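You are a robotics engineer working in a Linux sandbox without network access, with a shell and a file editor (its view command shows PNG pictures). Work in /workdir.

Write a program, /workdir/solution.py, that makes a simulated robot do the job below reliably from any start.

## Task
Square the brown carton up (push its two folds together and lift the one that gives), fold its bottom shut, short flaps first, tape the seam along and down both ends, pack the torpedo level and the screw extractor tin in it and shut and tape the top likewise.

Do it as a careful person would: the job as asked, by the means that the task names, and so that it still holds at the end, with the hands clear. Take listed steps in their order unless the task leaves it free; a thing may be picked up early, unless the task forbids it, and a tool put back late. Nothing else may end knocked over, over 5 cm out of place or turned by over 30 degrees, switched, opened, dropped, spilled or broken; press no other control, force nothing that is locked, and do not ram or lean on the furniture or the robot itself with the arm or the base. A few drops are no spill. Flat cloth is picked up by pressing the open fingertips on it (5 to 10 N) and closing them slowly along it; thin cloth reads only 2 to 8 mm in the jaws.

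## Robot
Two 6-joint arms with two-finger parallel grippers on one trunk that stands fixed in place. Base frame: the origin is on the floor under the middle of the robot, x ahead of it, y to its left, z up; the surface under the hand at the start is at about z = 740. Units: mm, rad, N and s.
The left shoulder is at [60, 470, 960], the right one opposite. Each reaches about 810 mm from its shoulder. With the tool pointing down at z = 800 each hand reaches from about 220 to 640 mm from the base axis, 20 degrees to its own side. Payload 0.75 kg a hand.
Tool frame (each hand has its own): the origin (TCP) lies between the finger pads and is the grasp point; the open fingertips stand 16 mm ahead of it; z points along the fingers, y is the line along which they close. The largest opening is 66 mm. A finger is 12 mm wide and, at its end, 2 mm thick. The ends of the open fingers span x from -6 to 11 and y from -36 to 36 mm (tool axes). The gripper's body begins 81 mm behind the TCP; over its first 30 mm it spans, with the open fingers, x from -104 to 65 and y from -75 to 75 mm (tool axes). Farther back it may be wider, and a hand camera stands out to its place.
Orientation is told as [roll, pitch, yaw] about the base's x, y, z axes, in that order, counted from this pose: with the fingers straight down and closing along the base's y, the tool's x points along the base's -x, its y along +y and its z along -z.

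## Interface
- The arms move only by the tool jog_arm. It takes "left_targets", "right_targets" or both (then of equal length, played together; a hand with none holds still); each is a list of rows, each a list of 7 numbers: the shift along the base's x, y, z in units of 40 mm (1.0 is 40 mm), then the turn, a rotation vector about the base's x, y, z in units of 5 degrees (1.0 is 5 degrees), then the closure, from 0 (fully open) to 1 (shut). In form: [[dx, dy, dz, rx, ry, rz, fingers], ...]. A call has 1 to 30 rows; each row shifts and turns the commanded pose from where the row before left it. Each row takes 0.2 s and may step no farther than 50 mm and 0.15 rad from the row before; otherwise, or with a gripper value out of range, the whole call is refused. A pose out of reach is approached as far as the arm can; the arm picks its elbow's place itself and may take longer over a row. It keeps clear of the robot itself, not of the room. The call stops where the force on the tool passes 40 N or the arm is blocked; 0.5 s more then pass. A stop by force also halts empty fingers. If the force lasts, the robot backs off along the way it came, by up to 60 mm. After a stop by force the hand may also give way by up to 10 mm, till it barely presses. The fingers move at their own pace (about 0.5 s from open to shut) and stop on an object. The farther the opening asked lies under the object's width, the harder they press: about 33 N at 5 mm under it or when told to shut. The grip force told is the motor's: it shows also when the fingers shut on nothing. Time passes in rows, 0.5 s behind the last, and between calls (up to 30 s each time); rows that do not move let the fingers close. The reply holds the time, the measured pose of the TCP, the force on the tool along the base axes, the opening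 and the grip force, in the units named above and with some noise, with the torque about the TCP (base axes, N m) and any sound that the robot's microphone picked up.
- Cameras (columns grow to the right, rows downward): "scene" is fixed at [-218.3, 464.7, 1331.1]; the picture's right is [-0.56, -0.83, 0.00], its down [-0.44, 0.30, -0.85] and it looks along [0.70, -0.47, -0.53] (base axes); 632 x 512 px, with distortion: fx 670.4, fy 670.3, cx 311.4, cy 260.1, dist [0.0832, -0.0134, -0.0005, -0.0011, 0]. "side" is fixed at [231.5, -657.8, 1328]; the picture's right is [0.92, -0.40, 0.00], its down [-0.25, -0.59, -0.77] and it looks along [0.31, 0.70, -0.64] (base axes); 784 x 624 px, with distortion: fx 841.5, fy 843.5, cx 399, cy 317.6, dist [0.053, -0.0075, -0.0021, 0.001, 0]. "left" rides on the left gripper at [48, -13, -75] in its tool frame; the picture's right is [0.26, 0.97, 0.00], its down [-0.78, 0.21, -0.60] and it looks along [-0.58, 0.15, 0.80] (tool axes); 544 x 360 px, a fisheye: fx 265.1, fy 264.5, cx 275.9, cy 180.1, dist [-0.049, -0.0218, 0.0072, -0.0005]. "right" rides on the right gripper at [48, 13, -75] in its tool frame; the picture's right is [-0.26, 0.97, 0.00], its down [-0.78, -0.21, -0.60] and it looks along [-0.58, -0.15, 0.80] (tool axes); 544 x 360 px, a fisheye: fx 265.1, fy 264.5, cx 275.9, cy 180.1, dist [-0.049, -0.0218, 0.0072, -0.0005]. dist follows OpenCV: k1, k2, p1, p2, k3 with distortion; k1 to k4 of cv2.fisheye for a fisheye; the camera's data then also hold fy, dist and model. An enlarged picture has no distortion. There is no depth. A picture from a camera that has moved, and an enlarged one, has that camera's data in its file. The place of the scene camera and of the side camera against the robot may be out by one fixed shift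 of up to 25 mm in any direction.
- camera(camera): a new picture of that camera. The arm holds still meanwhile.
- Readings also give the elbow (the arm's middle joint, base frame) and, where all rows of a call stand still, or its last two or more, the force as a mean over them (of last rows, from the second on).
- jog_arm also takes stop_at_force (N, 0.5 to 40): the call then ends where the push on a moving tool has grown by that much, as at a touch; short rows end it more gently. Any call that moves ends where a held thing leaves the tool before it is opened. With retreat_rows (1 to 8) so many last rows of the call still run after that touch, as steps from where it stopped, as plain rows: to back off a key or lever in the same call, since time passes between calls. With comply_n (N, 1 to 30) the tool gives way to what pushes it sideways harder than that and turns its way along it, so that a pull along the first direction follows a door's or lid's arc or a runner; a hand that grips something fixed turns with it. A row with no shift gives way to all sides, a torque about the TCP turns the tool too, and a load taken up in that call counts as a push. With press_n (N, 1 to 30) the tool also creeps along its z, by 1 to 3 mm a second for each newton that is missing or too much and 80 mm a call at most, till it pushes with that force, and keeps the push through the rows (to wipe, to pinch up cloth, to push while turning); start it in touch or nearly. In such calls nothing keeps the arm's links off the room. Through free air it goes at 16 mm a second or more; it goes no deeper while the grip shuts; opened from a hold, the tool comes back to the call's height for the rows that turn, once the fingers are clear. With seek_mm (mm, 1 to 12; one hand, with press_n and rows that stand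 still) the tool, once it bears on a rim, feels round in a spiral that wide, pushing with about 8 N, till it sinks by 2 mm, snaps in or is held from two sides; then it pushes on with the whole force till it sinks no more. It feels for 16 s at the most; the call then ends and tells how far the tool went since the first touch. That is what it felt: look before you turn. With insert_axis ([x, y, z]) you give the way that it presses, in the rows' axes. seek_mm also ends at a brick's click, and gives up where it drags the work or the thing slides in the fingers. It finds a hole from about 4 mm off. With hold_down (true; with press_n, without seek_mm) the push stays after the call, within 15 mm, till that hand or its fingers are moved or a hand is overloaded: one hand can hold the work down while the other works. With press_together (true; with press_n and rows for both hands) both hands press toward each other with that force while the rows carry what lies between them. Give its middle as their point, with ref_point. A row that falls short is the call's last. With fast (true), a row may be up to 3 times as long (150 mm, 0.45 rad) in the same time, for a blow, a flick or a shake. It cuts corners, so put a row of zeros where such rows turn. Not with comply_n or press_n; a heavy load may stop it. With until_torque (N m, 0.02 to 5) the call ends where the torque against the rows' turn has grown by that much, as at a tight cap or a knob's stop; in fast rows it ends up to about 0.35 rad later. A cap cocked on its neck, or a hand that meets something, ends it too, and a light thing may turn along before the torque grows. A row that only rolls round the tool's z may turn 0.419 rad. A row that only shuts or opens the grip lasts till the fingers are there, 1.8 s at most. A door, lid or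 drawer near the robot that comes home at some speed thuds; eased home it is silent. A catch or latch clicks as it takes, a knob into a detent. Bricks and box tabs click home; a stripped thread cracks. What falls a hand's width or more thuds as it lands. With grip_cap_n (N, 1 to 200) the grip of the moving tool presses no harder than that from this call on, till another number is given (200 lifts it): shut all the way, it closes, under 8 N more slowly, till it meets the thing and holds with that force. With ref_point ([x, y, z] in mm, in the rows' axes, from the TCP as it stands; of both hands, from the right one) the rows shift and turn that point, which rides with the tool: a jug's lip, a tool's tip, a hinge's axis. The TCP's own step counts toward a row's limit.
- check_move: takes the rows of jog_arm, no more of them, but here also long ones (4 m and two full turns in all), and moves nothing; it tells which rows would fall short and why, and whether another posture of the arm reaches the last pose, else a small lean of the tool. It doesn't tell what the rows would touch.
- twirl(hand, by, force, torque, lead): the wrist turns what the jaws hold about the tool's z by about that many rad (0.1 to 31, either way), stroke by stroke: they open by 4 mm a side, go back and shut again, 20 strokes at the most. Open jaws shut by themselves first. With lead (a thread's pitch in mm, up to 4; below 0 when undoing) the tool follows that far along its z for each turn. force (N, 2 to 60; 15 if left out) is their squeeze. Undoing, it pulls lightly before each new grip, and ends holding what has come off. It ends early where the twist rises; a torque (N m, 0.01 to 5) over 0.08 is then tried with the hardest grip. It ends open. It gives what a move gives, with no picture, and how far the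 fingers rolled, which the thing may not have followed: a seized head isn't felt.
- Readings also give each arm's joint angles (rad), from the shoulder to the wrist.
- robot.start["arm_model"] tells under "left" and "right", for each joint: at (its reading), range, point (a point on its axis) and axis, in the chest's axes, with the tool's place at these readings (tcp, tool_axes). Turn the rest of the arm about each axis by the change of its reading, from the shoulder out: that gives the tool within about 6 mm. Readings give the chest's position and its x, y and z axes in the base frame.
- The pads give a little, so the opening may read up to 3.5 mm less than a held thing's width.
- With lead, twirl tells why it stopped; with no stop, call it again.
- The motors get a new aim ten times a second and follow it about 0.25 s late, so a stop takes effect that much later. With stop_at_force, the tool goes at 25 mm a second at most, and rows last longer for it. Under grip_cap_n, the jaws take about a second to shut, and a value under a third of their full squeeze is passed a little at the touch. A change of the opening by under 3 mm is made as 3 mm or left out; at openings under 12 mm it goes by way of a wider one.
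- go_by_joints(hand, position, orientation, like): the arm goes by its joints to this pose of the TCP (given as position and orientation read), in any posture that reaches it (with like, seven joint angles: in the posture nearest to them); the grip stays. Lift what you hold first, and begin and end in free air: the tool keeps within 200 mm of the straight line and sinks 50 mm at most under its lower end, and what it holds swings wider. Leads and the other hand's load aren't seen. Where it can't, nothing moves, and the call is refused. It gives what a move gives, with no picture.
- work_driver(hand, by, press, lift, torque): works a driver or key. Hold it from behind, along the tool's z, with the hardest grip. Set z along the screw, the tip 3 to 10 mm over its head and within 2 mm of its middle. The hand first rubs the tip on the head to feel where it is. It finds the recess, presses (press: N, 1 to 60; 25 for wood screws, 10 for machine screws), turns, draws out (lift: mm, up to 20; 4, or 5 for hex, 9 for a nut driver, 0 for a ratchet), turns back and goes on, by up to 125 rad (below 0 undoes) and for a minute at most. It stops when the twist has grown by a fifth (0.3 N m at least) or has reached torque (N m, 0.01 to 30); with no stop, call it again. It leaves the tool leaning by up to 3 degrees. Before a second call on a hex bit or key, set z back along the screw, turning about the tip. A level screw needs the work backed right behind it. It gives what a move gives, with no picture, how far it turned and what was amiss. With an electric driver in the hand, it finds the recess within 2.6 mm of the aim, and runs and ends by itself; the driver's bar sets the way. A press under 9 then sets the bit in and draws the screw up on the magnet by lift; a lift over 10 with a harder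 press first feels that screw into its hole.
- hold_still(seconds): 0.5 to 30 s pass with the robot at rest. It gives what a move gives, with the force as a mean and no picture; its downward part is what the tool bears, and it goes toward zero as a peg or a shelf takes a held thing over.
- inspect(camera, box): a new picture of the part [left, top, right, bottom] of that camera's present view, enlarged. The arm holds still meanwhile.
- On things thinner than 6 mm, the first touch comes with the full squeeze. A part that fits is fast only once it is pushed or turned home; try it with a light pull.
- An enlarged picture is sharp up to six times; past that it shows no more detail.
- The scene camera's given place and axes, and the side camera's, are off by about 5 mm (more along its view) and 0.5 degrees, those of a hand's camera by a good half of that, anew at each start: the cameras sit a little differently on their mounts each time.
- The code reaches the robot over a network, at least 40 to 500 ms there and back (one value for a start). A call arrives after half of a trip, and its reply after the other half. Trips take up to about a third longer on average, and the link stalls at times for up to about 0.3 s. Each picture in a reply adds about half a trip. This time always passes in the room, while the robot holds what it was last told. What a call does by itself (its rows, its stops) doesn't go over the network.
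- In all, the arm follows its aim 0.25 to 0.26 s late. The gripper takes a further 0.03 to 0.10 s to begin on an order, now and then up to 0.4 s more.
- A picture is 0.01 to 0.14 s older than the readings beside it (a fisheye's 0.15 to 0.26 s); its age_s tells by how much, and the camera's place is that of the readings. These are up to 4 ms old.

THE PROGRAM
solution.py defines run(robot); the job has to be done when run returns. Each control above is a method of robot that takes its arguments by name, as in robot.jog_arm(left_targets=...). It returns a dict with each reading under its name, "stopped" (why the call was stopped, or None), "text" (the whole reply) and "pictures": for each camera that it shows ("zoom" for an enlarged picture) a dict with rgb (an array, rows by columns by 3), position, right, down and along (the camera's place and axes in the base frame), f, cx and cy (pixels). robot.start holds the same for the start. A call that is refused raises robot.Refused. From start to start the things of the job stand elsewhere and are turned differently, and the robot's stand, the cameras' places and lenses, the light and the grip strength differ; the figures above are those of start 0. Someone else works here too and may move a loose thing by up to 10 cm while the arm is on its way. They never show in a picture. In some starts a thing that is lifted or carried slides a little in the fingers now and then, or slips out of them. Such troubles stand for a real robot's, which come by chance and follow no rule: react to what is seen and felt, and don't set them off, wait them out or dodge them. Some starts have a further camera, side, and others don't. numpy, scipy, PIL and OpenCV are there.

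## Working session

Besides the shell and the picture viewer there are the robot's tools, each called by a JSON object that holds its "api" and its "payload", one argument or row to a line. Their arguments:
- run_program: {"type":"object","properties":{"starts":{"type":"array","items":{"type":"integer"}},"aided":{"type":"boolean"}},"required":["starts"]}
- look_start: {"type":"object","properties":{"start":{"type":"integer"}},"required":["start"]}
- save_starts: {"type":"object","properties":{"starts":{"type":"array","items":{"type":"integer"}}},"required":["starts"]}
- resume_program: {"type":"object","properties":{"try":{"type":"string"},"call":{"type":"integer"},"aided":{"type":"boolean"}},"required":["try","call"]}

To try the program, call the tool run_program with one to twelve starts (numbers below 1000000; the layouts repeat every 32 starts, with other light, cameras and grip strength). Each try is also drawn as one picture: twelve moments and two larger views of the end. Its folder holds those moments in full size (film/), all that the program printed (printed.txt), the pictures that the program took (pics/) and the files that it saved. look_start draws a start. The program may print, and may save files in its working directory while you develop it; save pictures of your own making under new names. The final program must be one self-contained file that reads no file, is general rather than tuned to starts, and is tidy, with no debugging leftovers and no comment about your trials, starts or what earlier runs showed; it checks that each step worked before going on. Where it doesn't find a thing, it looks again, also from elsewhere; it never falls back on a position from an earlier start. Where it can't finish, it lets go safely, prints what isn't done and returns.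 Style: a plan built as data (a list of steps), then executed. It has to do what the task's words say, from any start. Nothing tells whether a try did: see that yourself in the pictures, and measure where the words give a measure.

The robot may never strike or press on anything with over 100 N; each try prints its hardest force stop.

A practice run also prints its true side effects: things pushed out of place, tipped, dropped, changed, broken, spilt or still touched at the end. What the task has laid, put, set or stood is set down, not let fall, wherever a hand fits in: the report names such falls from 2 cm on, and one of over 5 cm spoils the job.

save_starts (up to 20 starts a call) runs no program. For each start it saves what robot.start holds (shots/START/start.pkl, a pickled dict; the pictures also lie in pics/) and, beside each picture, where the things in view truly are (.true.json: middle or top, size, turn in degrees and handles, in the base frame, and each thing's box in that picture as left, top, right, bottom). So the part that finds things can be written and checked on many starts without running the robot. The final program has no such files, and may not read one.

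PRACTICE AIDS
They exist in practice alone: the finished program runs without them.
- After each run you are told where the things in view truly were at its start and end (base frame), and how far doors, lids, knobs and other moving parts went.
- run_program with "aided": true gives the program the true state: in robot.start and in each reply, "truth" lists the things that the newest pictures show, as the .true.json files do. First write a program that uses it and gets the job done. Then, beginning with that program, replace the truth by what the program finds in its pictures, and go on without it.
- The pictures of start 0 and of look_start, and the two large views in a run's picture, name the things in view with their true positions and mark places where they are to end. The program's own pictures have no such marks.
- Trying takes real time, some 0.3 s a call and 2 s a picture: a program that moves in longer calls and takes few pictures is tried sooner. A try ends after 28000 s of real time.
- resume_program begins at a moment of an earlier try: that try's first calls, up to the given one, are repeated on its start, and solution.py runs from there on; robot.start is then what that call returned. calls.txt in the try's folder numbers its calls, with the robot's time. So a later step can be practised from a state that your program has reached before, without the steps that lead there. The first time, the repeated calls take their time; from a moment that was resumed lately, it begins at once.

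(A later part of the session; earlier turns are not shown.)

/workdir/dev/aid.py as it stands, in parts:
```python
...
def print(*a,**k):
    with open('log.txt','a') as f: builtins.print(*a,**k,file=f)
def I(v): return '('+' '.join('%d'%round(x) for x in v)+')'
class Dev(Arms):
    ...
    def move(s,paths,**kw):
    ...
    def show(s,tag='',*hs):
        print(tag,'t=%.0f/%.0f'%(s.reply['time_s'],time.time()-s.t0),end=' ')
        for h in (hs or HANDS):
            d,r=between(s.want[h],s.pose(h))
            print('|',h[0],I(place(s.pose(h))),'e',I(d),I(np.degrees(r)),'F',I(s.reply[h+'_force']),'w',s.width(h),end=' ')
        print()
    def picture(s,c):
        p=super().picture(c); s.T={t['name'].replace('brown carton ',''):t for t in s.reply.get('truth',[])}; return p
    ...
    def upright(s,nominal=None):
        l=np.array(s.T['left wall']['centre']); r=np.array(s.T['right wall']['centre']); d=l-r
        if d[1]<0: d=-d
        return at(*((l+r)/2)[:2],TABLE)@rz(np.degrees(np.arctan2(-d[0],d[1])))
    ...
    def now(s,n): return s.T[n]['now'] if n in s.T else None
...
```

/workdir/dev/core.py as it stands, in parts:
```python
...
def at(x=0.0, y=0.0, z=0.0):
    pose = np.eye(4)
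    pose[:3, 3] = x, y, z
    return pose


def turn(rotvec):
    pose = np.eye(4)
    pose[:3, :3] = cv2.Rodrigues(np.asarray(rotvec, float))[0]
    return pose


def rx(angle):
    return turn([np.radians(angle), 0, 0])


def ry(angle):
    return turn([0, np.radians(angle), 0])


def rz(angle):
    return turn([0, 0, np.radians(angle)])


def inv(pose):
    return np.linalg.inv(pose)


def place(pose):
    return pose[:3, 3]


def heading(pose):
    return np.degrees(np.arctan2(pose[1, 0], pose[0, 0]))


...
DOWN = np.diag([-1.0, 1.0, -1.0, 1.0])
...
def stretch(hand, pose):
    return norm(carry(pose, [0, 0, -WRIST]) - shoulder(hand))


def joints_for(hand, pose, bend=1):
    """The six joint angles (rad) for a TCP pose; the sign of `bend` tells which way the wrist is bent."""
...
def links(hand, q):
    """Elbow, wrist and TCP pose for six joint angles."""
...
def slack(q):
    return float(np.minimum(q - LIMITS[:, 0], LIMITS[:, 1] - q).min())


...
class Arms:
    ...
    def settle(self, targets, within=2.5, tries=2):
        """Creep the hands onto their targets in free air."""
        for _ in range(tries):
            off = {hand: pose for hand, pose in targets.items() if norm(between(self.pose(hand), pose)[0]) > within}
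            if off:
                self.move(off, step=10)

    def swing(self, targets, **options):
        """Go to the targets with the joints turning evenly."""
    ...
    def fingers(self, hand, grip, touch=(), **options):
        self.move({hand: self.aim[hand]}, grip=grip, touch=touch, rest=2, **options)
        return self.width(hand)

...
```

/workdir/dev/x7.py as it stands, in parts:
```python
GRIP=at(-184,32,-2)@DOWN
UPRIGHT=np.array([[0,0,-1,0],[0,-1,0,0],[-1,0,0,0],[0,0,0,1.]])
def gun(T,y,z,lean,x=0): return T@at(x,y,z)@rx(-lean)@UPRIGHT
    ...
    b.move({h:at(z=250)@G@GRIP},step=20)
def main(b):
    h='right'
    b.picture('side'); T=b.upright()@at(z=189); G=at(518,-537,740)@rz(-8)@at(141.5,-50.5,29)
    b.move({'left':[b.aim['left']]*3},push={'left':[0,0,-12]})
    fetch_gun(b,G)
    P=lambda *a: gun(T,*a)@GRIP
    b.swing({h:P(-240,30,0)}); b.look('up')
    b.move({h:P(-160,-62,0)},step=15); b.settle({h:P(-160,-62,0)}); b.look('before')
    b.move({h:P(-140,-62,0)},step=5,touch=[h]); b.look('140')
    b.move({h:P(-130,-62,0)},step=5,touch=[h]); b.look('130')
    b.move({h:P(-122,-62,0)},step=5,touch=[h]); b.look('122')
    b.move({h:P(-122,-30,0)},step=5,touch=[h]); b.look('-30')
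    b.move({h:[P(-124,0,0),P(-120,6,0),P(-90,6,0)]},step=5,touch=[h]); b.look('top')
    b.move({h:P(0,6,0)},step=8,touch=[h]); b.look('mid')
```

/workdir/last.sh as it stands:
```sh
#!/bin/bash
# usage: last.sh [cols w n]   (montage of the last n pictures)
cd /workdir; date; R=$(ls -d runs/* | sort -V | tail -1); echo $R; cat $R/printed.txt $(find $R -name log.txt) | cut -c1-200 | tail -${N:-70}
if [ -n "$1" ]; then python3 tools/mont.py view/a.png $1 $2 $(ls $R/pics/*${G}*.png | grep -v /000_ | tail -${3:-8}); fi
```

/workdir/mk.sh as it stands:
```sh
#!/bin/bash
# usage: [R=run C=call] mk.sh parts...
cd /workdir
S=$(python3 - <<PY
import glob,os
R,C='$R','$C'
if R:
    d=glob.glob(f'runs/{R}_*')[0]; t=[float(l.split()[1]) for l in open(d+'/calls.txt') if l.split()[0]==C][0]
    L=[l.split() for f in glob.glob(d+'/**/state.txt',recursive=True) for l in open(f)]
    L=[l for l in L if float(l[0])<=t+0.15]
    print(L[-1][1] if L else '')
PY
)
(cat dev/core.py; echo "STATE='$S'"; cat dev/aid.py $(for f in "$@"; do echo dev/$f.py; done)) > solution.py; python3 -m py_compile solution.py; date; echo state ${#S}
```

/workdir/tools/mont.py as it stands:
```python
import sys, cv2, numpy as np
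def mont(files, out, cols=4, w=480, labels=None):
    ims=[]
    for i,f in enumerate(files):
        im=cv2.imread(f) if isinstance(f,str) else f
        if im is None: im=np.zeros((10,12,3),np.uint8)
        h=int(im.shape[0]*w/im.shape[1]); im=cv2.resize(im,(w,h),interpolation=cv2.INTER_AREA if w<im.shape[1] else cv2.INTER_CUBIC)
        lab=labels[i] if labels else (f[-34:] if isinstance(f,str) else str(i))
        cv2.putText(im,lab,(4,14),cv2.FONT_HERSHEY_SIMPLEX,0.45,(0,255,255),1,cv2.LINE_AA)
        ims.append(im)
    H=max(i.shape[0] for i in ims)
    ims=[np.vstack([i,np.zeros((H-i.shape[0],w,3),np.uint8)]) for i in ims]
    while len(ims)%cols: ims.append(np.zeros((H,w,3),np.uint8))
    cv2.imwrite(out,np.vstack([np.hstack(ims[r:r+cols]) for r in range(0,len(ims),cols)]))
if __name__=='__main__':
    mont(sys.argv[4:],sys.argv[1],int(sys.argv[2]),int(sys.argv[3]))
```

View /workdir/view/a.png

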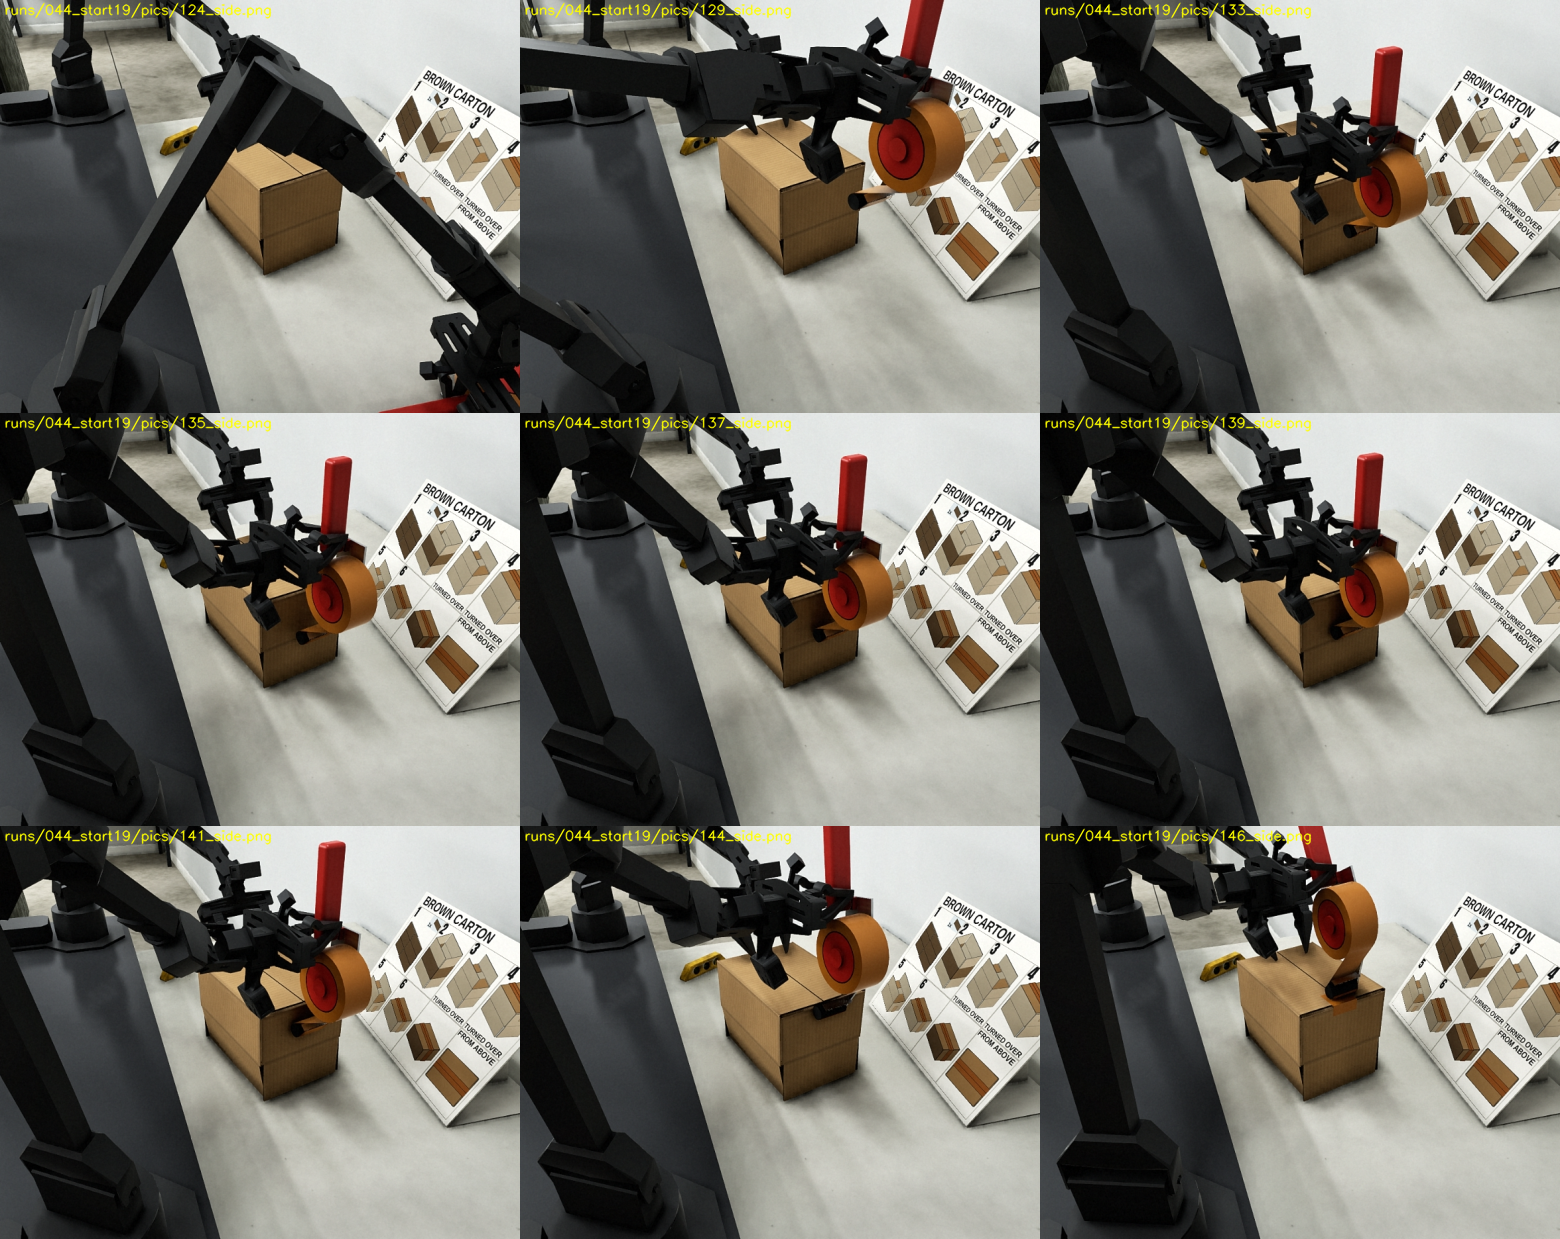

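```bash
cd /workdir && python3 - <<'EOF'
s=open('dev/x7.py').read()
s=s[:s.index('def main(b)')].replace("GRIP=at(-184,32,-2)@DOWN","GRIP=at(-186,32,-1)@ry(-36)@DOWN")
s+='''def truegun(b):
    g=b.T.get('red tape gun')
    if not g: return None
    c=np.array(g['centre']); d=np.array(g['handles'][0])-c; N=b.pose('right')@inv(GRIP)
    def pose(r): P=turn(r)@N; P[:3,3]=c-P[:3,:3]@[-141.5,50.5,0]; return P
    def res(r):
        P=pose(r); return [*(P[:3,:3]@[-93.9,-17.7,0]-d),np.degrees(np.arccos(P[2,2]))-g['tilt'],*(r*5)]
    return pose(least_squares(res,np.zeros(3)).x)
def gs(b,tag,T=None,c='side'):
    b.show(tag,'right'); b.picture(c); P=truegun(b)
    if 'left wall' in b.T and 'right wall' in b.T: b.mem=b.upright()@at(z=189)
    T=b.mem
    for n,Q in (('read',b.pose('right')@inv(GRIP)),('true',P)):
        if Q is None: continue
        Q=inv(T)@Q; print('     ',n,I(place(Q)),'lean %.0f side %.0f'%(np.degrees(np.arctan2(-Q[1,0],-Q[2,0])),np.degrees(np.arcsin(-Q[0,0]))),end='')
    print('  T',I(place(T)),round(heading(T)),[b.now(n+' bottom flap') for n in ('front','back')])
    return P
def main(b):
    h='right'
    b.picture('side'); T=b.mem=b.upright()@at(z=189); G=at(518,-537,740)@rz(-8)@at(141.5,-50.5,29)
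    b.move({'left':[b.aim['left']]*3},push={'left':[0,0,-12]})
    b.swing({h:G@GRIP@at(z=-100)},grip=0.1); b.settle({h:G@GRIP@at(z=-100)})
    b.move({h:G@GRIP},step=12); b.settle({h:G@GRIP}); b.fingers(h,1); gs(b,'gripped')
    b.move({h:at(z=250)@G@GRIP},step=20)
    K=GRIP
    P=lambda *a: gun(T,*a)@K
    b.swing({h:P(-220,10,0)}); gs(b,'up')
    b.move({h:P(-165,-62,0)},step=15); b.settle({h:P(-165,-62,0)}); K=inv(gs(b,'before'))@b.pose(h)
    b.move({h:P(-142,-62,0)},step=5); gs(b,'142')
    b.move({h:P(-132,-62,0)},step=5,touch=[h]); gs(b,'132')
    b.move({h:P(-124,-62,0)},step=5,touch=[h]); gs(b,'124')
    b.move({h:P(-124,-30,0)},step=5,touch=[h]); gs(b,'-30')
    b.move({h:[P(-124,0,0),P(-118,9,0),P(-90,8,0)]},step=5,touch=[h]); gs(b,'top')
    b.move({h:P(0,8,0)},step=8,touch=[h]); gs(b,'mid'); b.picture('left'); b.picture('right')
'''
open('dev/x7.py','w').write(s)
EOF
R=043 C=87 ./mk.sh x4 x6 x7
```

```text
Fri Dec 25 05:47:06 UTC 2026
state 1148
```

{"api": "resume_program", "payload": {
  "try": "043_start19",
  "call": 87,
  "aided": true
}}

```text
start 19: the program ran to its end; ended at 170 s after 9 calls; force stops 0; side effects: pa carton back bottom is still touched; pa carton front bottom is still touched; pa gun is still touched; picture: runs/045_start19/film.png
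truly, at the start (base frame, mm): brown carton middle [356.0, -142.0, 742.0], turned -91.0 degrees; torpedo level middle [343.0, 150.0, 759.0], turned -143.0 degrees; brown carton inside top [311.0, -141.0, 828.0], turned -91.0 degrees; screw extractor tin middle [520.0, 143.0, 755.0], turned -100.0 degrees; brown carton left wall middle [357.0, -106.0, 749.0], turned to 2.0 degrees (shut 90.0, open 0.0); brown carton left bottom flap middle [267.0, -105.0, 749.0], turned to 0.0 degrees (shut 90.0, open 0.0); brown carton front bottom flap middle [262.0, -140.0, 742.0], turned to 0.0 degrees (shut 90.0, open 0.0); brown carton left top flap middle [447.0, -108.0, 749.0], turned to 0.0 degrees (shut 90.0, open 0.0); brown carton front top flap middle [450.0, -143.0, 742.0], turned to 0.0 degrees (shut 90.0, open 0.0); brown carton back wall middle [353.0, -311.0, 752.0], turned to 178.0 degrees (shut 90.0, open 0.0); brown carton back bottom flap middle [259.0, -310.0, 752.0], turned to 0.0 degrees (shut 90.0, open 0.0); brown carton back top flap middle [447.0, -313.0, 752.0], turned to 0.0 degrees (shut 90.0, open 0.0); brown carton right wall middle [352.0, -347.0, 745.0], turned to 2.0 degrees (shut 90.0, open 0.0); brown carton right bottom flap middle [263.0, -345.0, 745.0], turned to -0.0 degrees (shut 90.0, open 0.0); brown carton right top flap middle [442.0, -348.0, 745.0], turned to -0.0 degrees (shut 90.0, open 0.0)
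truly, at the end (base frame, mm): brown carton middle [300.0, -85.0, 875.0], turned -78.0 degrees; torpedo level middle [300.0, 372.0, 759.0], turned -149.0 degrees; brown carton inside top [385.0, -67.0, 920.0], turned -78.0 degrees; screw extractor tin middle [520.0, 143.0, 755.0], turned -100.0 degrees; brown carton left bottom flap middle [369.0, 11.0, 915.0], turned to 100.4 degrees (shut 90.0, open 0.0); brown carton left wall middle [361.0, 52.0, 876.0], turned to 90.1 degrees (shut 90.0, open 0.0); red tape gun middle [515.0, -550.0, 819.0], turned -9.0 degrees; brown carton back bottom flap middle [428.0, -58.0, 926.0], turned to 90.8 degrees (shut 90.0, open 0.0); brown carton front bottom flap middle [342.0, -76.0, 926.0], turned to 90.9 degrees (shut 90.0, open 0.0); brown carton back wall middle [470.0, -49.0, 876.0], turned to 89.9 degrees (shut 90.0, open 0.0); brown carton right bottom flap middle [401.0, -145.0, 914.0], turned to 101.6 degrees (shut 90.0, open 0.0); brown carton left top flap middle [361.0, 52.0, 786.0], turned to -0.0 degrees (shut 90.0, open 0.0); brown carton back top flap middle [474.0, -48.0, 783.0], turned to -4.2 degrees (shut 90.0, open 0.0); brown carton front top flap middle [308.0, -84.0, 782.0], turned to 9.6 degrees (shut 90.0, open 0.0); brown carton right wall middle [410.0, -186.0, 876.0], turned to 90.1 degrees (shut 90.0, open 0.0); brown carton right top flap middle [410.0, -186.0, 786.0], turned to -0.0 degrees (shut 90.0, open 0.0)
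truly, parts that move: brown carton left wall turns from 90 (shut) to 0 (open) degrees: 2 at the start, 2 to 90.1 on the way, 90.1 at the end; brown carton left bottom flap turns from 90 (shut) to 0 (open) degrees: 0 at the start, 0 to 100.8 on the way, 100.4 at the end; brown carton front bottom flap turns from 90 (shut) to 0 (open) degrees: 0 at the start, 0 to 90.9 on the way, 90.9 at the end; brown carton left top flap turns from 90 (shut) to 0 (open) degrees: 0 at the start, 0 to 0 on the way, -0 at the end; brown carton front top flap turns from 90 (shut) to 0 (open) degrees: 0 at the start, 0 to 9.6 on the way, 9.6 at the end; brown carton back wall turns from 90 (shut) to 0 (open) degrees: 178 at the start, 89.9 to 178 on the way, 89.9 at the end; brown carton back bottom flap turns from 90 (shut) to 0 (open) degrees: 0 at the start, 0 to 90.8 on the way, 90.8 at the end; brown carton back top flap turns from 90 (shut) to 0 (open) degrees: 0 at the start, -4.3 to 0 on the way, -4.2 at the end
```

```bash
cd /workdir && ./last.sh 3 520 6
```

```text
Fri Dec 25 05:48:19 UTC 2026
runs/045_start19
gripped t=168/19 | r (474 -551 768) e (2 -1 1) (0 -1 0) F (-3 1 5) w 21.8 
      read (154 -585 -158) lean 92 side -70      true (149 -593 -160) lean 90 side -71  T (386 -67 929) 12 [90.9, 90.8]
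   TEXT ["right hand out of reach, approached as far as the arm can: row 4 (row 4: the arm can't take that pose from this posture; short by 14.0 mm and 0.0 rad)"]
   WARN {'right jump': '(-12 11 131 59 3 -62)(-12 8 130 25 6 -28)'}
```

```bash
cd /workdir && cat > tools/kin.py <<'EOF'
exec(open('/workdir/dev/core.py').read())
np.set_printoptions(precision=0,suppress=True,linewidth=200)
UPRIGHT=np.array([[0,0,-1,0],[0,-1,0,0],[-1,0,0,0],[0,0,0,1.]])
def gun(T,y,z,lean,x=0): return T@at(x,y,z)@rx(-lean)@UPRIGHT
def show(tag,h,P,bend=1):
    q=joints_for(h,P,bend); e,w,_=links(h,q); print('%-22s'%tag,np.degrees(q),'st %d'%stretch(h,P),'slack %d'%np.degrees(slack(q)),'wrist',w,'elbow',e)
EOF
cat > /tmp/k.py <<'EOF'
exec(open('/workdir/tools/kin.py').read())
GRIP=at(-186,32,-1)@ry(-36)@DOWN
for gx,gy,gyaw in ((518,-537,-8),(309,-631,3),(450,-638,24),(483,-511,-14),(391,-534,3),(513,-613,5)):
    G=at(gx,gy,740)@rz(gyaw)@at(141.5,-50.5,29); show(f'pick {gx} {gy} {gyaw}','right',G@GRIP); show('  +60','right',at(z=60)@G@GRIP)
for T in (at(386,-67,929)@rz(12),at(420,-90,846)@rz(12)):
  for a in ((-220,10,0),(-134,-62,0),(-134,12,0),(0,12,0),(134,12,48),(134,-62,48),(170,-62,70)):
    show(str(a),'right',gun(T,*a)@GRIP)
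EOF
python3 /tmp/k.py
```

```text
pick 518 -537 -8       [ -12.   25.  131.  169.   13. -173.] st 303 slack 1 wrist [ 355. -533.  930.] elbow [ 239. -508. 1205.]
  +60                  [ -12.   14.  131.  119.    3. -122.] st 303 slack 46 wrist [ 355. -533.  990.] elbow [ 188. -497. 1236.]
pick 309 -631 3        [ -65.   19.  151.   98.   33. -162.] st 209 slack 12 wrist [ 148. -658.  930.] elbow [ 125. -609. 1225.]
  +60                  [ -65.    2.  151.   73.   35. -133.] st 209 slack 26 wrist [ 148. -658.  990.] elbow [  91. -535. 1257.]
pick 450 -638 24       [ -45.   30.  120.   68.   36. -128.] st 355 slack 39 wrist [ 310. -721.  930.] elbow [ 203. -614. 1189.]
  +60                  [ -45.   21.  120.   57.   41. -114.] st 355 slack 49 wrist [ 310. -721.  990.] elbow [ 174. -584. 1220.]
pick 483 -511 -14      [  -4.   22.  140. -162.   18.  171.] st 263 slack 4 wrist [ 321. -490.  930.] elbow [ 229. -483. 1215.]
  +60                  [  -4.    9.  140. -129.    7.  137.] st 263 slack 37 wrist [ 321. -490.  990.] elbow [ 167. -478. 1246.]
pick 391 -534 3        [ -28.   18.  154.  142.   29. -171.] st 195 slack 3 wrist [ 230. -561.  930.] elbow [ 193. -541. 1226.]
  +60                  [ -28.    0.  154.  108.   19. -135.] st 195 slack 23 wrist [ 230. -561.  990.] elbow [ 115. -499. 1260.]
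pick 513 -613 5        [ -31.   29.  122.   95.   20. -126.] st 343 slack 40 wrist [ 353. -646.  930.] elbow [ 230. -572. 1193.]
  +60                  [-31.  19. 122.  69.  22. -98.] st 343 slack 50 wrist [ 353. -646.  990.] elbow [ 193. -549. 1224.]
(-220, 10, 0)          [  29.  -20.  114.  -24.   36. -150.] st 379 slack 24 wrist [ 281. -347. 1242.] elbow [  20. -492. 1262.]
(-134, -62, 0)         [  46.  -10.  119.  -53.   34. -112.] st 358 slack 58 wrist [ 263. -263. 1170.] elbow [  64. -466. 1266.]
(-134, 12, 0)          [  46.  -13.  107.  -40.   44. -128.] st 406 slack 46 wrist [ 263. -263. 1244.] elbow [  54. -476. 1266.]
(0, 12, 0)             [  63.    4.   88.  -48.   58. -114.] st 475 slack 60 wrist [ 236. -132. 1244.] elbow [  97. -398. 1255.]
(134, 12, 48)          [  82.   60.   16.  -69.  103. -154.] st 737 slack 9 wrist [ 141.  105. 1131.] elbow [ 100. -183. 1058.]
(134, -62, 48)         [  82.   66.   16.  -68.  101. -148.] st 719 slack 4 wrist [ 143.  119. 1073.] elbow [ 102. -175. 1029.]
(170, -62, 70)         [  85.   73.   16.  -78.  107. -161.] st 808 slack -3 wrist [117. 132. 991.] elbow [  89. -167.  988.]
(-220, 10, 0)          [  21.  -12.  123.  -26.   17. -149.] st 339 slack 25 wrist [ 315. -370. 1159.] elbow [  54. -472. 1266.]
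(-134, -62, 0)         [ 38.  -1. 126. -81.  21. -84.] st 326 slack 51 wrist [ 297. -286. 1087.] elbow [ 104. -436. 1261.]
(-134, 12, 0)          [  38.   -8.  118.  -50.   28. -118.] st 361 slack 56 wrist [ 297. -286. 1161.] elbow [  75. -458. 1265.]
(0, 12, 0)             [  56.    6.  101.  -56.   43. -103.] st 428 slack 63 wrist [ 270. -155. 1161.] elbow [ 111. -393. 1252.]
(134, 12, 48)          [  79.   66.   16.  -68.   98. -149.] st 701 slack 3 wrist [ 175.  115. 1068.] elbow [ 117. -177. 1026.]
(134, -62, 48)         [  79.   72.   16.  -67.   96. -144.] st 692 slack -2 wrist [ 176.  123. 1004.] elbow [ 118. -172.  995.]
(170, -62, 70)         [  82.   79.   16.  -77.  103. -155.] st 789 slack -9 wrist [145. 129. 928.] elbow [ 103. -167.  956.]
```

```bash
cd /workdir && sed -n 88,114p runs/044_start19/calls.txt | tr '\n' ';'; python3 - <<'EOF'
s=open('dev/x7.py').read()
s=s[:s.index('def main(b)')].replace("GRIP=at(-186,32,-1)@ry(-36)@DOWN","GRIP=at(-184,32,-2)@DOWN")
open('dev/x7.py','w').write(s)
EOF
cat > dev/x8.py <<'EOF'
def main(b):
    h='right'
    b.picture('side'); T=b.mem=b.upright()@at(z=189)
    K=inv(gs(b,'before'))@b.pose(h)
    P=lambda *a: gun(T,*a)@K
    b.move({h:P(-150,-62,0)},step=8); b.settle({h:P(-150,-62,0)},within=1); K=inv(gs(b,'150'))@b.pose(h)
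    b.move({h:P(-134,-62,0)},step=5,touch=[h]); gs(b,'134')
    b.move({h:P(-126,-62,0)},step=5,touch=[h]); gs(b,'126')
    b.move({h:P(-126,-40,0)},step=5,touch=[h]); gs(b,'-40')
    b.move({h:P(-126,-10,0)},step=5,touch=[h]); gs(b,'-10')
    b.move({h:[P(-126,5,-5),P(-118,11,-10),P(-100,9,-18)]},step=5,touch=[h]); gs(b,'top')
    b.move({h:P(-50,8,-18)},step=8,touch=[h]); gs(b,'-50')
    b.move({h:P(10,8,-18)},step=8,touch=[h]); gs(b,'mid'); b.picture('left'); b.picture('right')
EOF
```

```text
88 156.2 s camera;89 157.6 s jog_arm;90 161.8 s jog_arm;91 162.7 s jog_arm;92 165.4 s jog_arm;93 166.3 s jog_arm;94 167.9 s jog_arm;95 168.1 s camera;96 171.5 s jog_arm;97 178.3 s jog_arm;98 179.6 s jog_arm;99 179.8 s camera;100 182.4 s jog_arm;101 183.4 s jog_arm;102 183.5 s camera;103 185.3 s jog_arm;104 185.5 s camera;105 186.7 s jog_arm;106 186.9 s camera;107 188.1 s jog_arm;108 188.2 s camera;109 190.4 s jog_arm;110 190.6 s camera;111 194.3 s jog_arm;112 194.5 s camera;113 197.7 s jog_arm;114 197.8 s camera;
```

```bash
cd /workdir && R=044 C=102 ./mk.sh x4 x6 x7 x8
```

```text
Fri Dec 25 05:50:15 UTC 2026
state 1148
```

{"api": "resume_program", "payload": {
  "try": "044_start19",
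  "call": 102,
  "aided": true
}}

```text
start 19: the program ran to its end; ended at 202 s after 20 calls; force stops 0; side effects: pa carton back bottom is still touched; pa carton front bottom is still touched; pa gun is still touched; picture: runs/046_start19/film.png
truly, at the start (base frame, mm): brown carton middle [356.0, -142.0, 742.0], turned -91.0 degrees; torpedo level middle [343.0, 150.0, 759.0], turned -143.0 degrees; brown carton inside top [311.0, -141.0, 828.0], turned -91.0 degrees; screw extractor tin middle [520.0, 143.0, 755.0], turned -100.0 degrees; brown carton left wall middle [357.0, -106.0, 749.0], turned to 2.0 degrees (shut 90.0, open 0.0); brown carton left bottom flap middle [267.0, -105.0, 749.0], turned to 0.0 degrees (shut 90.0, open 0.0); brown carton front bottom flap middle [262.0, -140.0, 742.0], turned to 0.0 degrees (shut 90.0, open 0.0); brown carton left top flap middle [447.0, -108.0, 749.0], turned to 0.0 degrees (shut 90.0, open 0.0); brown carton front top flap middle [450.0, -143.0, 742.0], turned to 0.0 degrees (shut 90.0, open 0.0); brown carton back wall middle [353.0, -311.0, 752.0], turned to 178.0 degrees (shut 90.0, open 0.0); brown carton back bottom flap middle [259.0, -310.0, 752.0], turned to 0.0 degrees (shut 90.0, open 0.0); brown carton back top flap middle [447.0, -313.0, 752.0], turned to 0.0 degrees (shut 90.0, open 0.0); brown carton right wall middle [352.0, -347.0, 745.0], turned to 2.0 degrees (shut 90.0, open 0.0); brown carton right bottom flap middle [263.0, -345.0, 745.0], turned to -0.0 degrees (shut 90.0, open 0.0); brown carton right top flap middle [442.0, -348.0, 745.0], turned to -0.0 degrees (shut 90.0, open 0.0)
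truly, at the end (base frame, mm): brown carton middle [301.0, -85.0, 875.0], turned -78.0 degrees; torpedo level middle [300.0, 372.0, 759.0], turned -149.0 degrees; brown carton inside top [385.0, -67.0, 920.0], turned -78.0 degrees; screw extractor tin middle [520.0, 143.0, 755.0], turned -100.0 degrees; brown carton left bottom flap middle [369.0, 11.0, 915.0], turned to 100.4 degrees (shut 90.0, open 0.0); red tape gun middle [407.0, -145.0, 1058.0], turned 98.0 degrees; brown carton left wall middle [361.0, 52.0, 876.0], turned to 90.0 degrees (shut 90.0, open 0.0); brown carton back bottom flap middle [428.0, -58.0, 926.0], turned to 90.7 degrees (shut 90.0, open 0.0); brown carton front bottom flap middle [343.0, -76.0, 926.0], turned to 90.9 degrees (shut 90.0, open 0.0); brown carton back wall middle [471.0, -49.0, 876.0], turned to 90.0 degrees (shut 90.0, open 0.0); brown carton right bottom flap middle [402.0, -145.0, 914.0], turned to 101.2 degrees (shut 90.0, open 0.0); brown carton left top flap middle [361.0, 52.0, 786.0], turned to -0.0 degrees (shut 90.0, open 0.0); brown carton back top flap middle [474.0, -48.0, 783.0], turned to -3.9 degrees (shut 90.0, open 0.0); brown carton front top flap middle [308.0, -83.0, 782.0], turned to 9.3 degrees (shut 90.0, open 0.0); brown carton right wall middle [411.0, -186.0, 876.0], turned to 90.0 degrees (shut 90.0, open 0.0); brown carton right top flap middle [411.0, -186.0, 786.0], turned to -0.0 degrees (shut 90.0, open 0.0)
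truly, parts that move: brown carton left wall turns from 90 (shut) to 0 (open) degrees: 2 at the start, 2 to 90.1 on the way, 90 at the end; brown carton left bottom flap turns from 90 (shut) to 0 (open) degrees: 0 at the start, 0 to 100.8 on the way, 100.4 at the end; brown carton front bottom flap turns from 90 (shut) to 0 (open) degrees: 0 at the start, 0 to 90.9 on the way, 90.9 at the end; brown carton left top flap turns from 90 (shut) to 0 (open) degrees: 0 at the start, 0 to 0 on the way, -0 at the end; brown carton front top flap turns from 90 (shut) to 0 (open) degrees: 0 at the start, 0 to 9.3 on the way, 9.3 at the end; brown carton back wall turns from 90 (shut) to 0 (open) degrees: 178 at the start, 89.9 to 178 on the way, 90 at the end; brown carton back bottom flap turns from 90 (shut) to 0 (open) degrees: 0 at the start, 0 to 90.8 on the way, 90.7 at the end; brown carton back top flap turns from 90 (shut) to 0 (open) degrees: 0 at the start, -3.9 to 0 on the way, -3.9 at the end
```

```bash
cd /workdir && ./last.sh 3 520 6
```

```text
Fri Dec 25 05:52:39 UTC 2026
runs/046_start19
before t=184/2 | r (429 -254 1051) e (0 0 0) (0 0 0) F (-8 -6 -1) w 21.8 
      read (2 -160 -62) lean -0 side -0      true (-2 -175 -71) lean 2 side 0  T (386 -67 929) 12 [90.9, 90.6]
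150 t=185/6 | r (427 -234 1060) e (0 1 0) (0 0 0) F (-8 -9 -2) w 21.8 
      read (5 -134 -52) lean -2 side -0      true (1 -149 -61) lean -0 side 0  T (386 -67 929) 12 [90.9, 90.6]
134 t=187/10 | r (424 -220 1057) e (1 -1 -2) (0 0 0) F (-7 -10 -2) w 21.8 
      read (3 -120 -55) lean -2 side -0      true (0 -135 -64) lean -0 side 0  T (386 -67 929) 12 [90.9, 90.6]
126 t=188/13 | r (424 -214 1057) e (2 -3 -2) (-1 0 0) F (-5 -14 -2) w 21.8 
      read (5 -119 -56) lean -0 side -0      true (0 -135 -66) lean 2 side -0  T (386 -67 929) 12 [90.9, 90.6]
-40 t=190/20 | r (424 -213 1077) e (3 -2 -4) (-2 0 -1) F (1 -2 -15) w 21.8 
      read (5 -120 -36) lean 0 side -0      true (3 -135 -45) lean 2 side 0  T (386 -67 929) 12 [90.9, 90.6]
-10 t=193/24 | r (425 -213 1107) e (3 -2 -4) (-2 0 -1) F (1 -4 -14) w 21.8 
      read (6 -121 -7) lean 1 side -0      true (3 -136 -16) lean 3 side -0  T (386 -67 929) 12 [90.9, 90.6]
top t=196/30 | r (430 -242 1114) e (1 0 0) (0 0 -1) F (-1 2 3) w 21.8 
      read (4 -88 22) lean -20 side -0      true (-3 -101 11) lean -18 side 0  T (386 -67 929) 12 [90.9, 90.6]
-50 t=198/36 | r (418 -192 1113) e (1 1 0) (1 0 0) F (-5 -10 -2) w 21.6 
      read (5 -36 22) lean -20 side -1      true (4 -48 11) lean -19 side -1  T (386 -67 929) 12 [90.9, 90.7]
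mid t=201/44 | r (407 -134 1113) e (1 0 0) (1 0 -1) F (-4 -12 -2) w 21.6 
      read (7 24 22) lean -20 side -1      true (11 12 11) lean -18 side -2  T (386 -67 929) 12 [90.9, 90.7]
```

View /workdir/view/a.png

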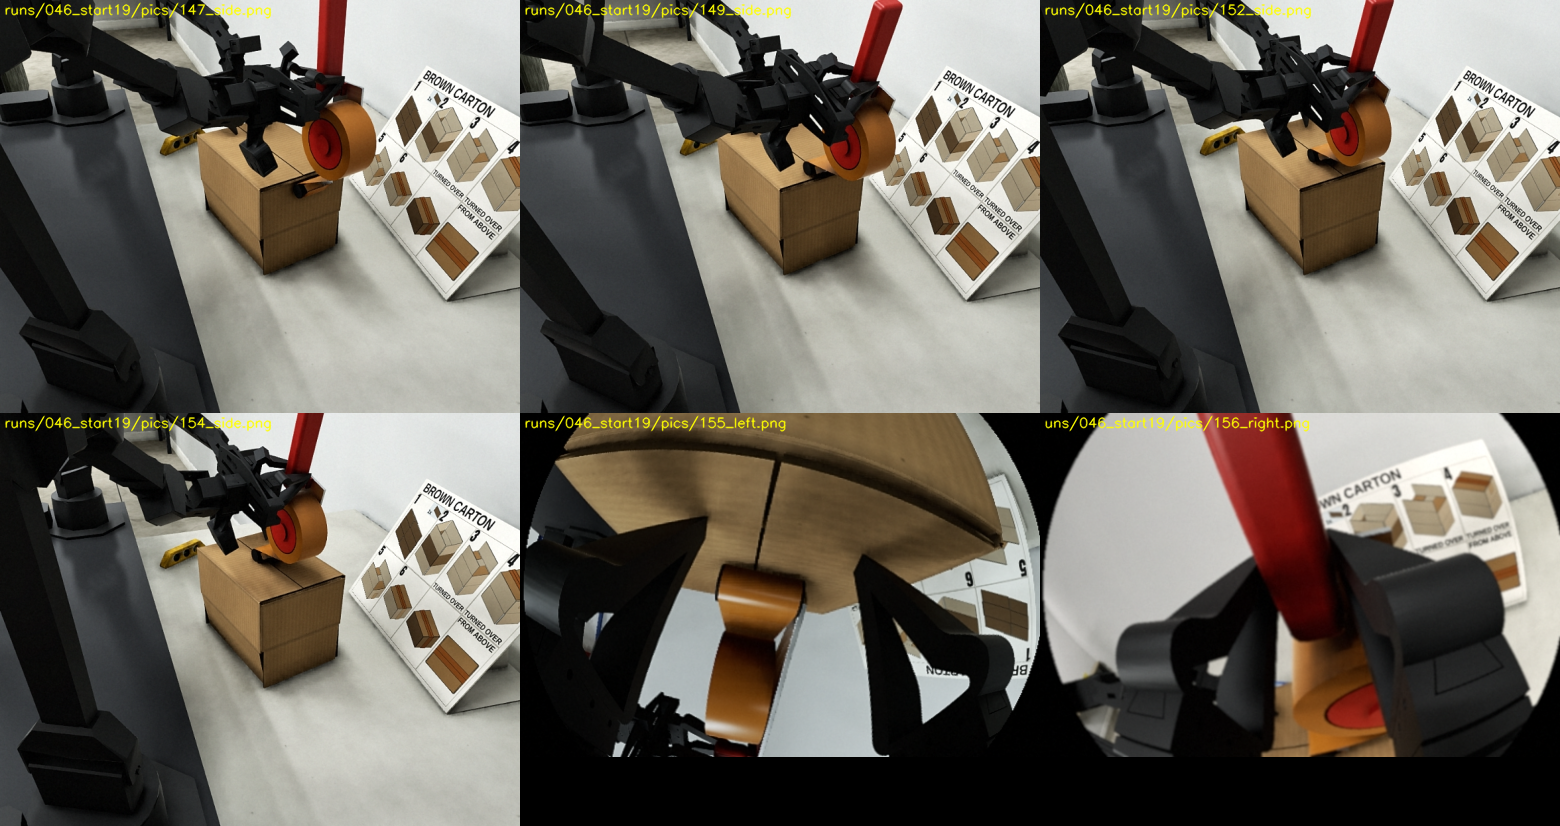

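```bash
cd /workdir && cat > dev/x8.py <<'EOF'
def main(b):
    h='right'
    b.picture('side'); T=b.mem=b.upright()@at(z=189)
    K=inv(gs(b,'before'))@b.pose(h)
    P=lambda *a: gun(T,*a)@K
    b.move({h:P(-150,-80,-3)},step=8); b.settle({h:P(-150,-80,-3)},within=1); K=inv(gs(b,'150'))@b.pose(h)
    for y,z in ((-120,-80),(-120,-65),(-110,-65),(-110,-50),(-95,-50),(-95,-35)):
        b.move({h:P(y,z,-3)},step=5,touch=[h]); gs(b,f'{y} {z}')
    b.move({h:P(-125,-35,-3)},step=5,touch=[h]); b.move({h:P(-150,-10,-3)},step=5,touch=[h]); gs(b,'off')
    b.move({h:P(-170,30,-3)},step=5,touch=[h]); gs(b,'off')
    b.move({h:P(-170,80,-3)},step=5,touch=[h]); gs(b,'off')
EOF
R=044 C=102 ./mk.sh x4 x6 x7 x8
```

```text
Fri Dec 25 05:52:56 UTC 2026
state 1148
```

{"api": "resume_program", "payload": {
  "try": "044_start19",
  "call": 102,
  "aided": true
}}

```text
start 19: the program ran to its end; ended at 206 s after 23 calls; force stops 0; side effects: pa carton back bottom is still touched; pa carton front bottom is still touched; pa gun is still touched; picture: runs/047_start19/film.png
truly, at the start (base frame, mm): brown carton middle [356.0, -142.0, 742.0], turned -91.0 degrees; torpedo level middle [343.0, 150.0, 759.0], turned -143.0 degrees; brown carton inside top [311.0, -141.0, 828.0], turned -91.0 degrees; screw extractor tin middle [520.0, 143.0, 755.0], turned -100.0 degrees; brown carton left wall middle [357.0, -106.0, 749.0], turned to 2.0 degrees (shut 90.0, open 0.0); brown carton left bottom flap middle [267.0, -105.0, 749.0], turned to 0.0 degrees (shut 90.0, open 0.0); brown carton front bottom flap middle [262.0, -140.0, 742.0], turned to 0.0 degrees (shut 90.0, open 0.0); brown carton left top flap middle [447.0, -108.0, 749.0], turned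 to 0.0 degrees (shut 90.0, open 0.0); brown carton front top flap middle [450.0, -143.0, 742.0], turned to 0.0 degrees (shut 90.0, open 0.0); brown carton back wall middle [353.0, -311.0, 752.0], turned to 178.0 degrees (shut 90.0, open 0.0); brown carton back bottom flap middle [259.0, -310.0, 752.0], turned to 0.0 degrees (shut 90.0, open 0.0); brown carton back top flap middle [447.0, -313.0, 752.0], turned to 0.0 degrees (shut 90.0, open 0.0); brown carton right wall middle [352.0, -347.0, 745.0], turned to 2.0 degrees (shut 90.0, open 0.0); brown carton right bottom flap middle [263.0, -345.0, 745.0], turned to -0.0 degrees (shut 90.0, open 0.0); brown carton right top flap middle [442.0, -348.0, 745.0], turned to -0.0 degrees (shut 90.0, open 0.0)
truly, at the end (base frame, mm): brown carton middle [301.0, -85.0, 875.0], turned -78.0 degrees; torpedo level middle [300.0, 372.0, 759.0], turned -149.0 degrees; brown carton inside top [385.0, -67.0, 920.0], turned -78.0 degrees; screw extractor tin middle [520.0, 143.0, 755.0], turned -100.0 degrees; brown carton left bottom flap middle [369.0, 11.0, 915.0], turned to 100.4 degrees (shut 90.0, open 0.0); red tape gun middle [438.0, -279.0, 1145.0], turned 68.0 degrees; brown carton left wall middle [361.0, 52.0, 876.0], turned to 90.0 degrees (shut 90.0, open 0.0); brown carton back bottom flap middle [428.0, -58.0, 926.0], turned to 90.4 degrees (shut 90.0, open 0.0); brown carton front bottom flap middle [343.0, -76.0, 926.0], turned to 90.9 degrees (shut 90.0, open 0.0); brown carton back wall middle [471.0, -49.0, 876.0], turned to 90.0 degrees (shut 90.0, open 0.0); brown carton right bottom flap middle [402.0, -145.0, 914.0], turned to 101.0 degrees (shut 90.0, open 0.0); brown carton left top flap middle [361.0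, 53.0, 786.0], turned to -0.0 degrees (shut 90.0, open 0.0); brown carton back top flap middle [474.0, -48.0, 783.0], turned to -3.8 degrees (shut 90.0, open 0.0); brown carton front top flap middle [308.0, -83.0, 782.0], turned to 9.2 degrees (shut 90.0, open 0.0); brown carton right wall middle [411.0, -186.0, 876.0], turned to 90.0 degrees (shut 90.0, open 0.0); brown carton right top flap middle [411.0, -186.0, 786.0], turned to -0.0 degrees (shut 90.0, open 0.0)
truly, parts that move: brown carton left wall turns from 90 (shut) to 0 (open) degrees: 2 at the start, 2 to 90.1 on the way, 90 at the end; brown carton left bottom flap turns from 90 (shut) to 0 (open) degrees: 0 at the start, 0 to 100.4 on the way, 100.4 at the end; brown carton front bottom flap turns from 90 (shut) to 0 (open) degrees: 0 at the start, 0 to 90.9 on the way, 90.9 at the end; brown carton left top flap turns from 90 (shut) to 0 (open) degrees: 0 at the start, 0 to 0 on the way, -0 at the end; brown carton front top flap turns from 90 (shut) to 0 (open) degrees: 0 at the start, 0 to 9.3 on the way, 9.2 at the end; brown carton back wall turns from 90 (shut) to 0 (open) degrees: 178 at the start, 89.9 to 178 on the way, 90 at the end; brown carton back bottom flap turns from 90 (shut) to 0 (open) degrees: 0 at the start, 0 to 90.6 on the way, 90.4 at the end; brown carton back top flap turns from 90 (shut) to 0 (open) degrees: 0 at the start, -3.9 to 0 on the way, -3.8 at the end
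```

```bash
cd /workdir && ./last.sh 2 700 4
```

```text
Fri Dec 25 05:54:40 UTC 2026
runs/047_start19
before t=184/2 | r (429 -254 1051) e (0 0 0) (0 0 0) F (-8 -6 -1) w 21.8 
      read (2 -160 -62) lean -0 side -0      true (-2 -175 -71) lean 2 side 0  T (386 -67 929) 12 [90.9, 90.6]
150 t=185/6 | r (429 -245 1040) e (0 0 0) (0 0 0) F (-7 -9 1) w 21.8 
      read (3 -136 -70) lean -5 side -0      true (-1 -153 -80) lean -3 side 0  T (386 -67 929) 12 [90.9, 90.6]
-120 -80 t=188/12 | r (426 -219 1038) e (3 -5 -1) (-2 0 0) F (-5 -15 -1) w 21.8 
      read (6 -116 -73) lean -3 side 0      true (4 -134 -82) lean -0 side 0  T (386 -67 929) 12 [90.9, 90.6]
-120 -65 t=189/16 | r (426 -217 1050) e (3 -3 -4) (-3 0 -1) F (2 -6 -14) w 21.8 
      read (7 -115 -61) lean -2 side 0      true (4 -135 -71) lean 1 side 0  T (386 -67 929) 12 [90.9, 90.6]
-110 -65 t=191/20 | r (425 -210 1053) e (4 -6 -1) (-3 -1 -1) F (-4 -16 -2) w 22.4 
      read (8 -109 -58) lean -2 side -0      true (4 -134 -71) lean 3 side 0  T (386 -67 929) 12 [90.9, 90.6]
-110 -50 t=192/24 | r (425 -208 1065) e (4 -4 -5) (-3 -1 -1) F (1 -6 -15) w 22.4 
      read (8 -108 -47) lean -2 side -0      true (8 -135 -59) lean 4 side -1  T (386 -67 929) 12 [90.9, 90.6]
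-95 -50 t=194/28 | r (422 -195 1068) e (4 -5 -1) (-3 -1 -1) F (-5 -17 -3) w 23.5 
      read (9 -94 -44) lean -2 side -0      true (7 -135 -58) lean 8 side -1  T (386 -67 929) 12 [90.9, 90.6]
   TEXT ['heard: rip']
-95 -35 t=196/33 | r (422 -194 1079) e (4 -4 -5) (-3 -1 -1) F (0 -5 -14) w 23.5 
      read (9 -94 -33) lean -2 side -0      true (8 -136 -46) lean 9 side -1  T (386 -66 929) 12 [90.9, 90.6]
off t=200/42 | r (431 -243 1107) e (2 0 -2) (0 0 0) F (6 10 -8) w 21.6 
      read (6 -133 -2) lean -5 side 0      true (10 -148 -16) lean -3 side -2  T (386 -66 929) 12 [90.9, 90.5]
off t=203/47 | r (436 -261 1149) e (3 2 -1) (0 0 0) F (-1 3 -14) w 21.6 
      read (8 -151 40) lean -5 side -0      true (8 -161 27) lean -4 side -2  T (386 -66 929) 12 [90.9, 90.5]
   TEXT ['heard: snap']
off t=206/54 | r (438 -261 1198) e (5 2 -2) (0 0 0) F (-1 2 -12) w 21.6 
      read (10 -151 89) lean -5 side -0      true (18 -158 79) lean -4 side -3  T (386 -67 929) 12 [90.9, 90.4]
```

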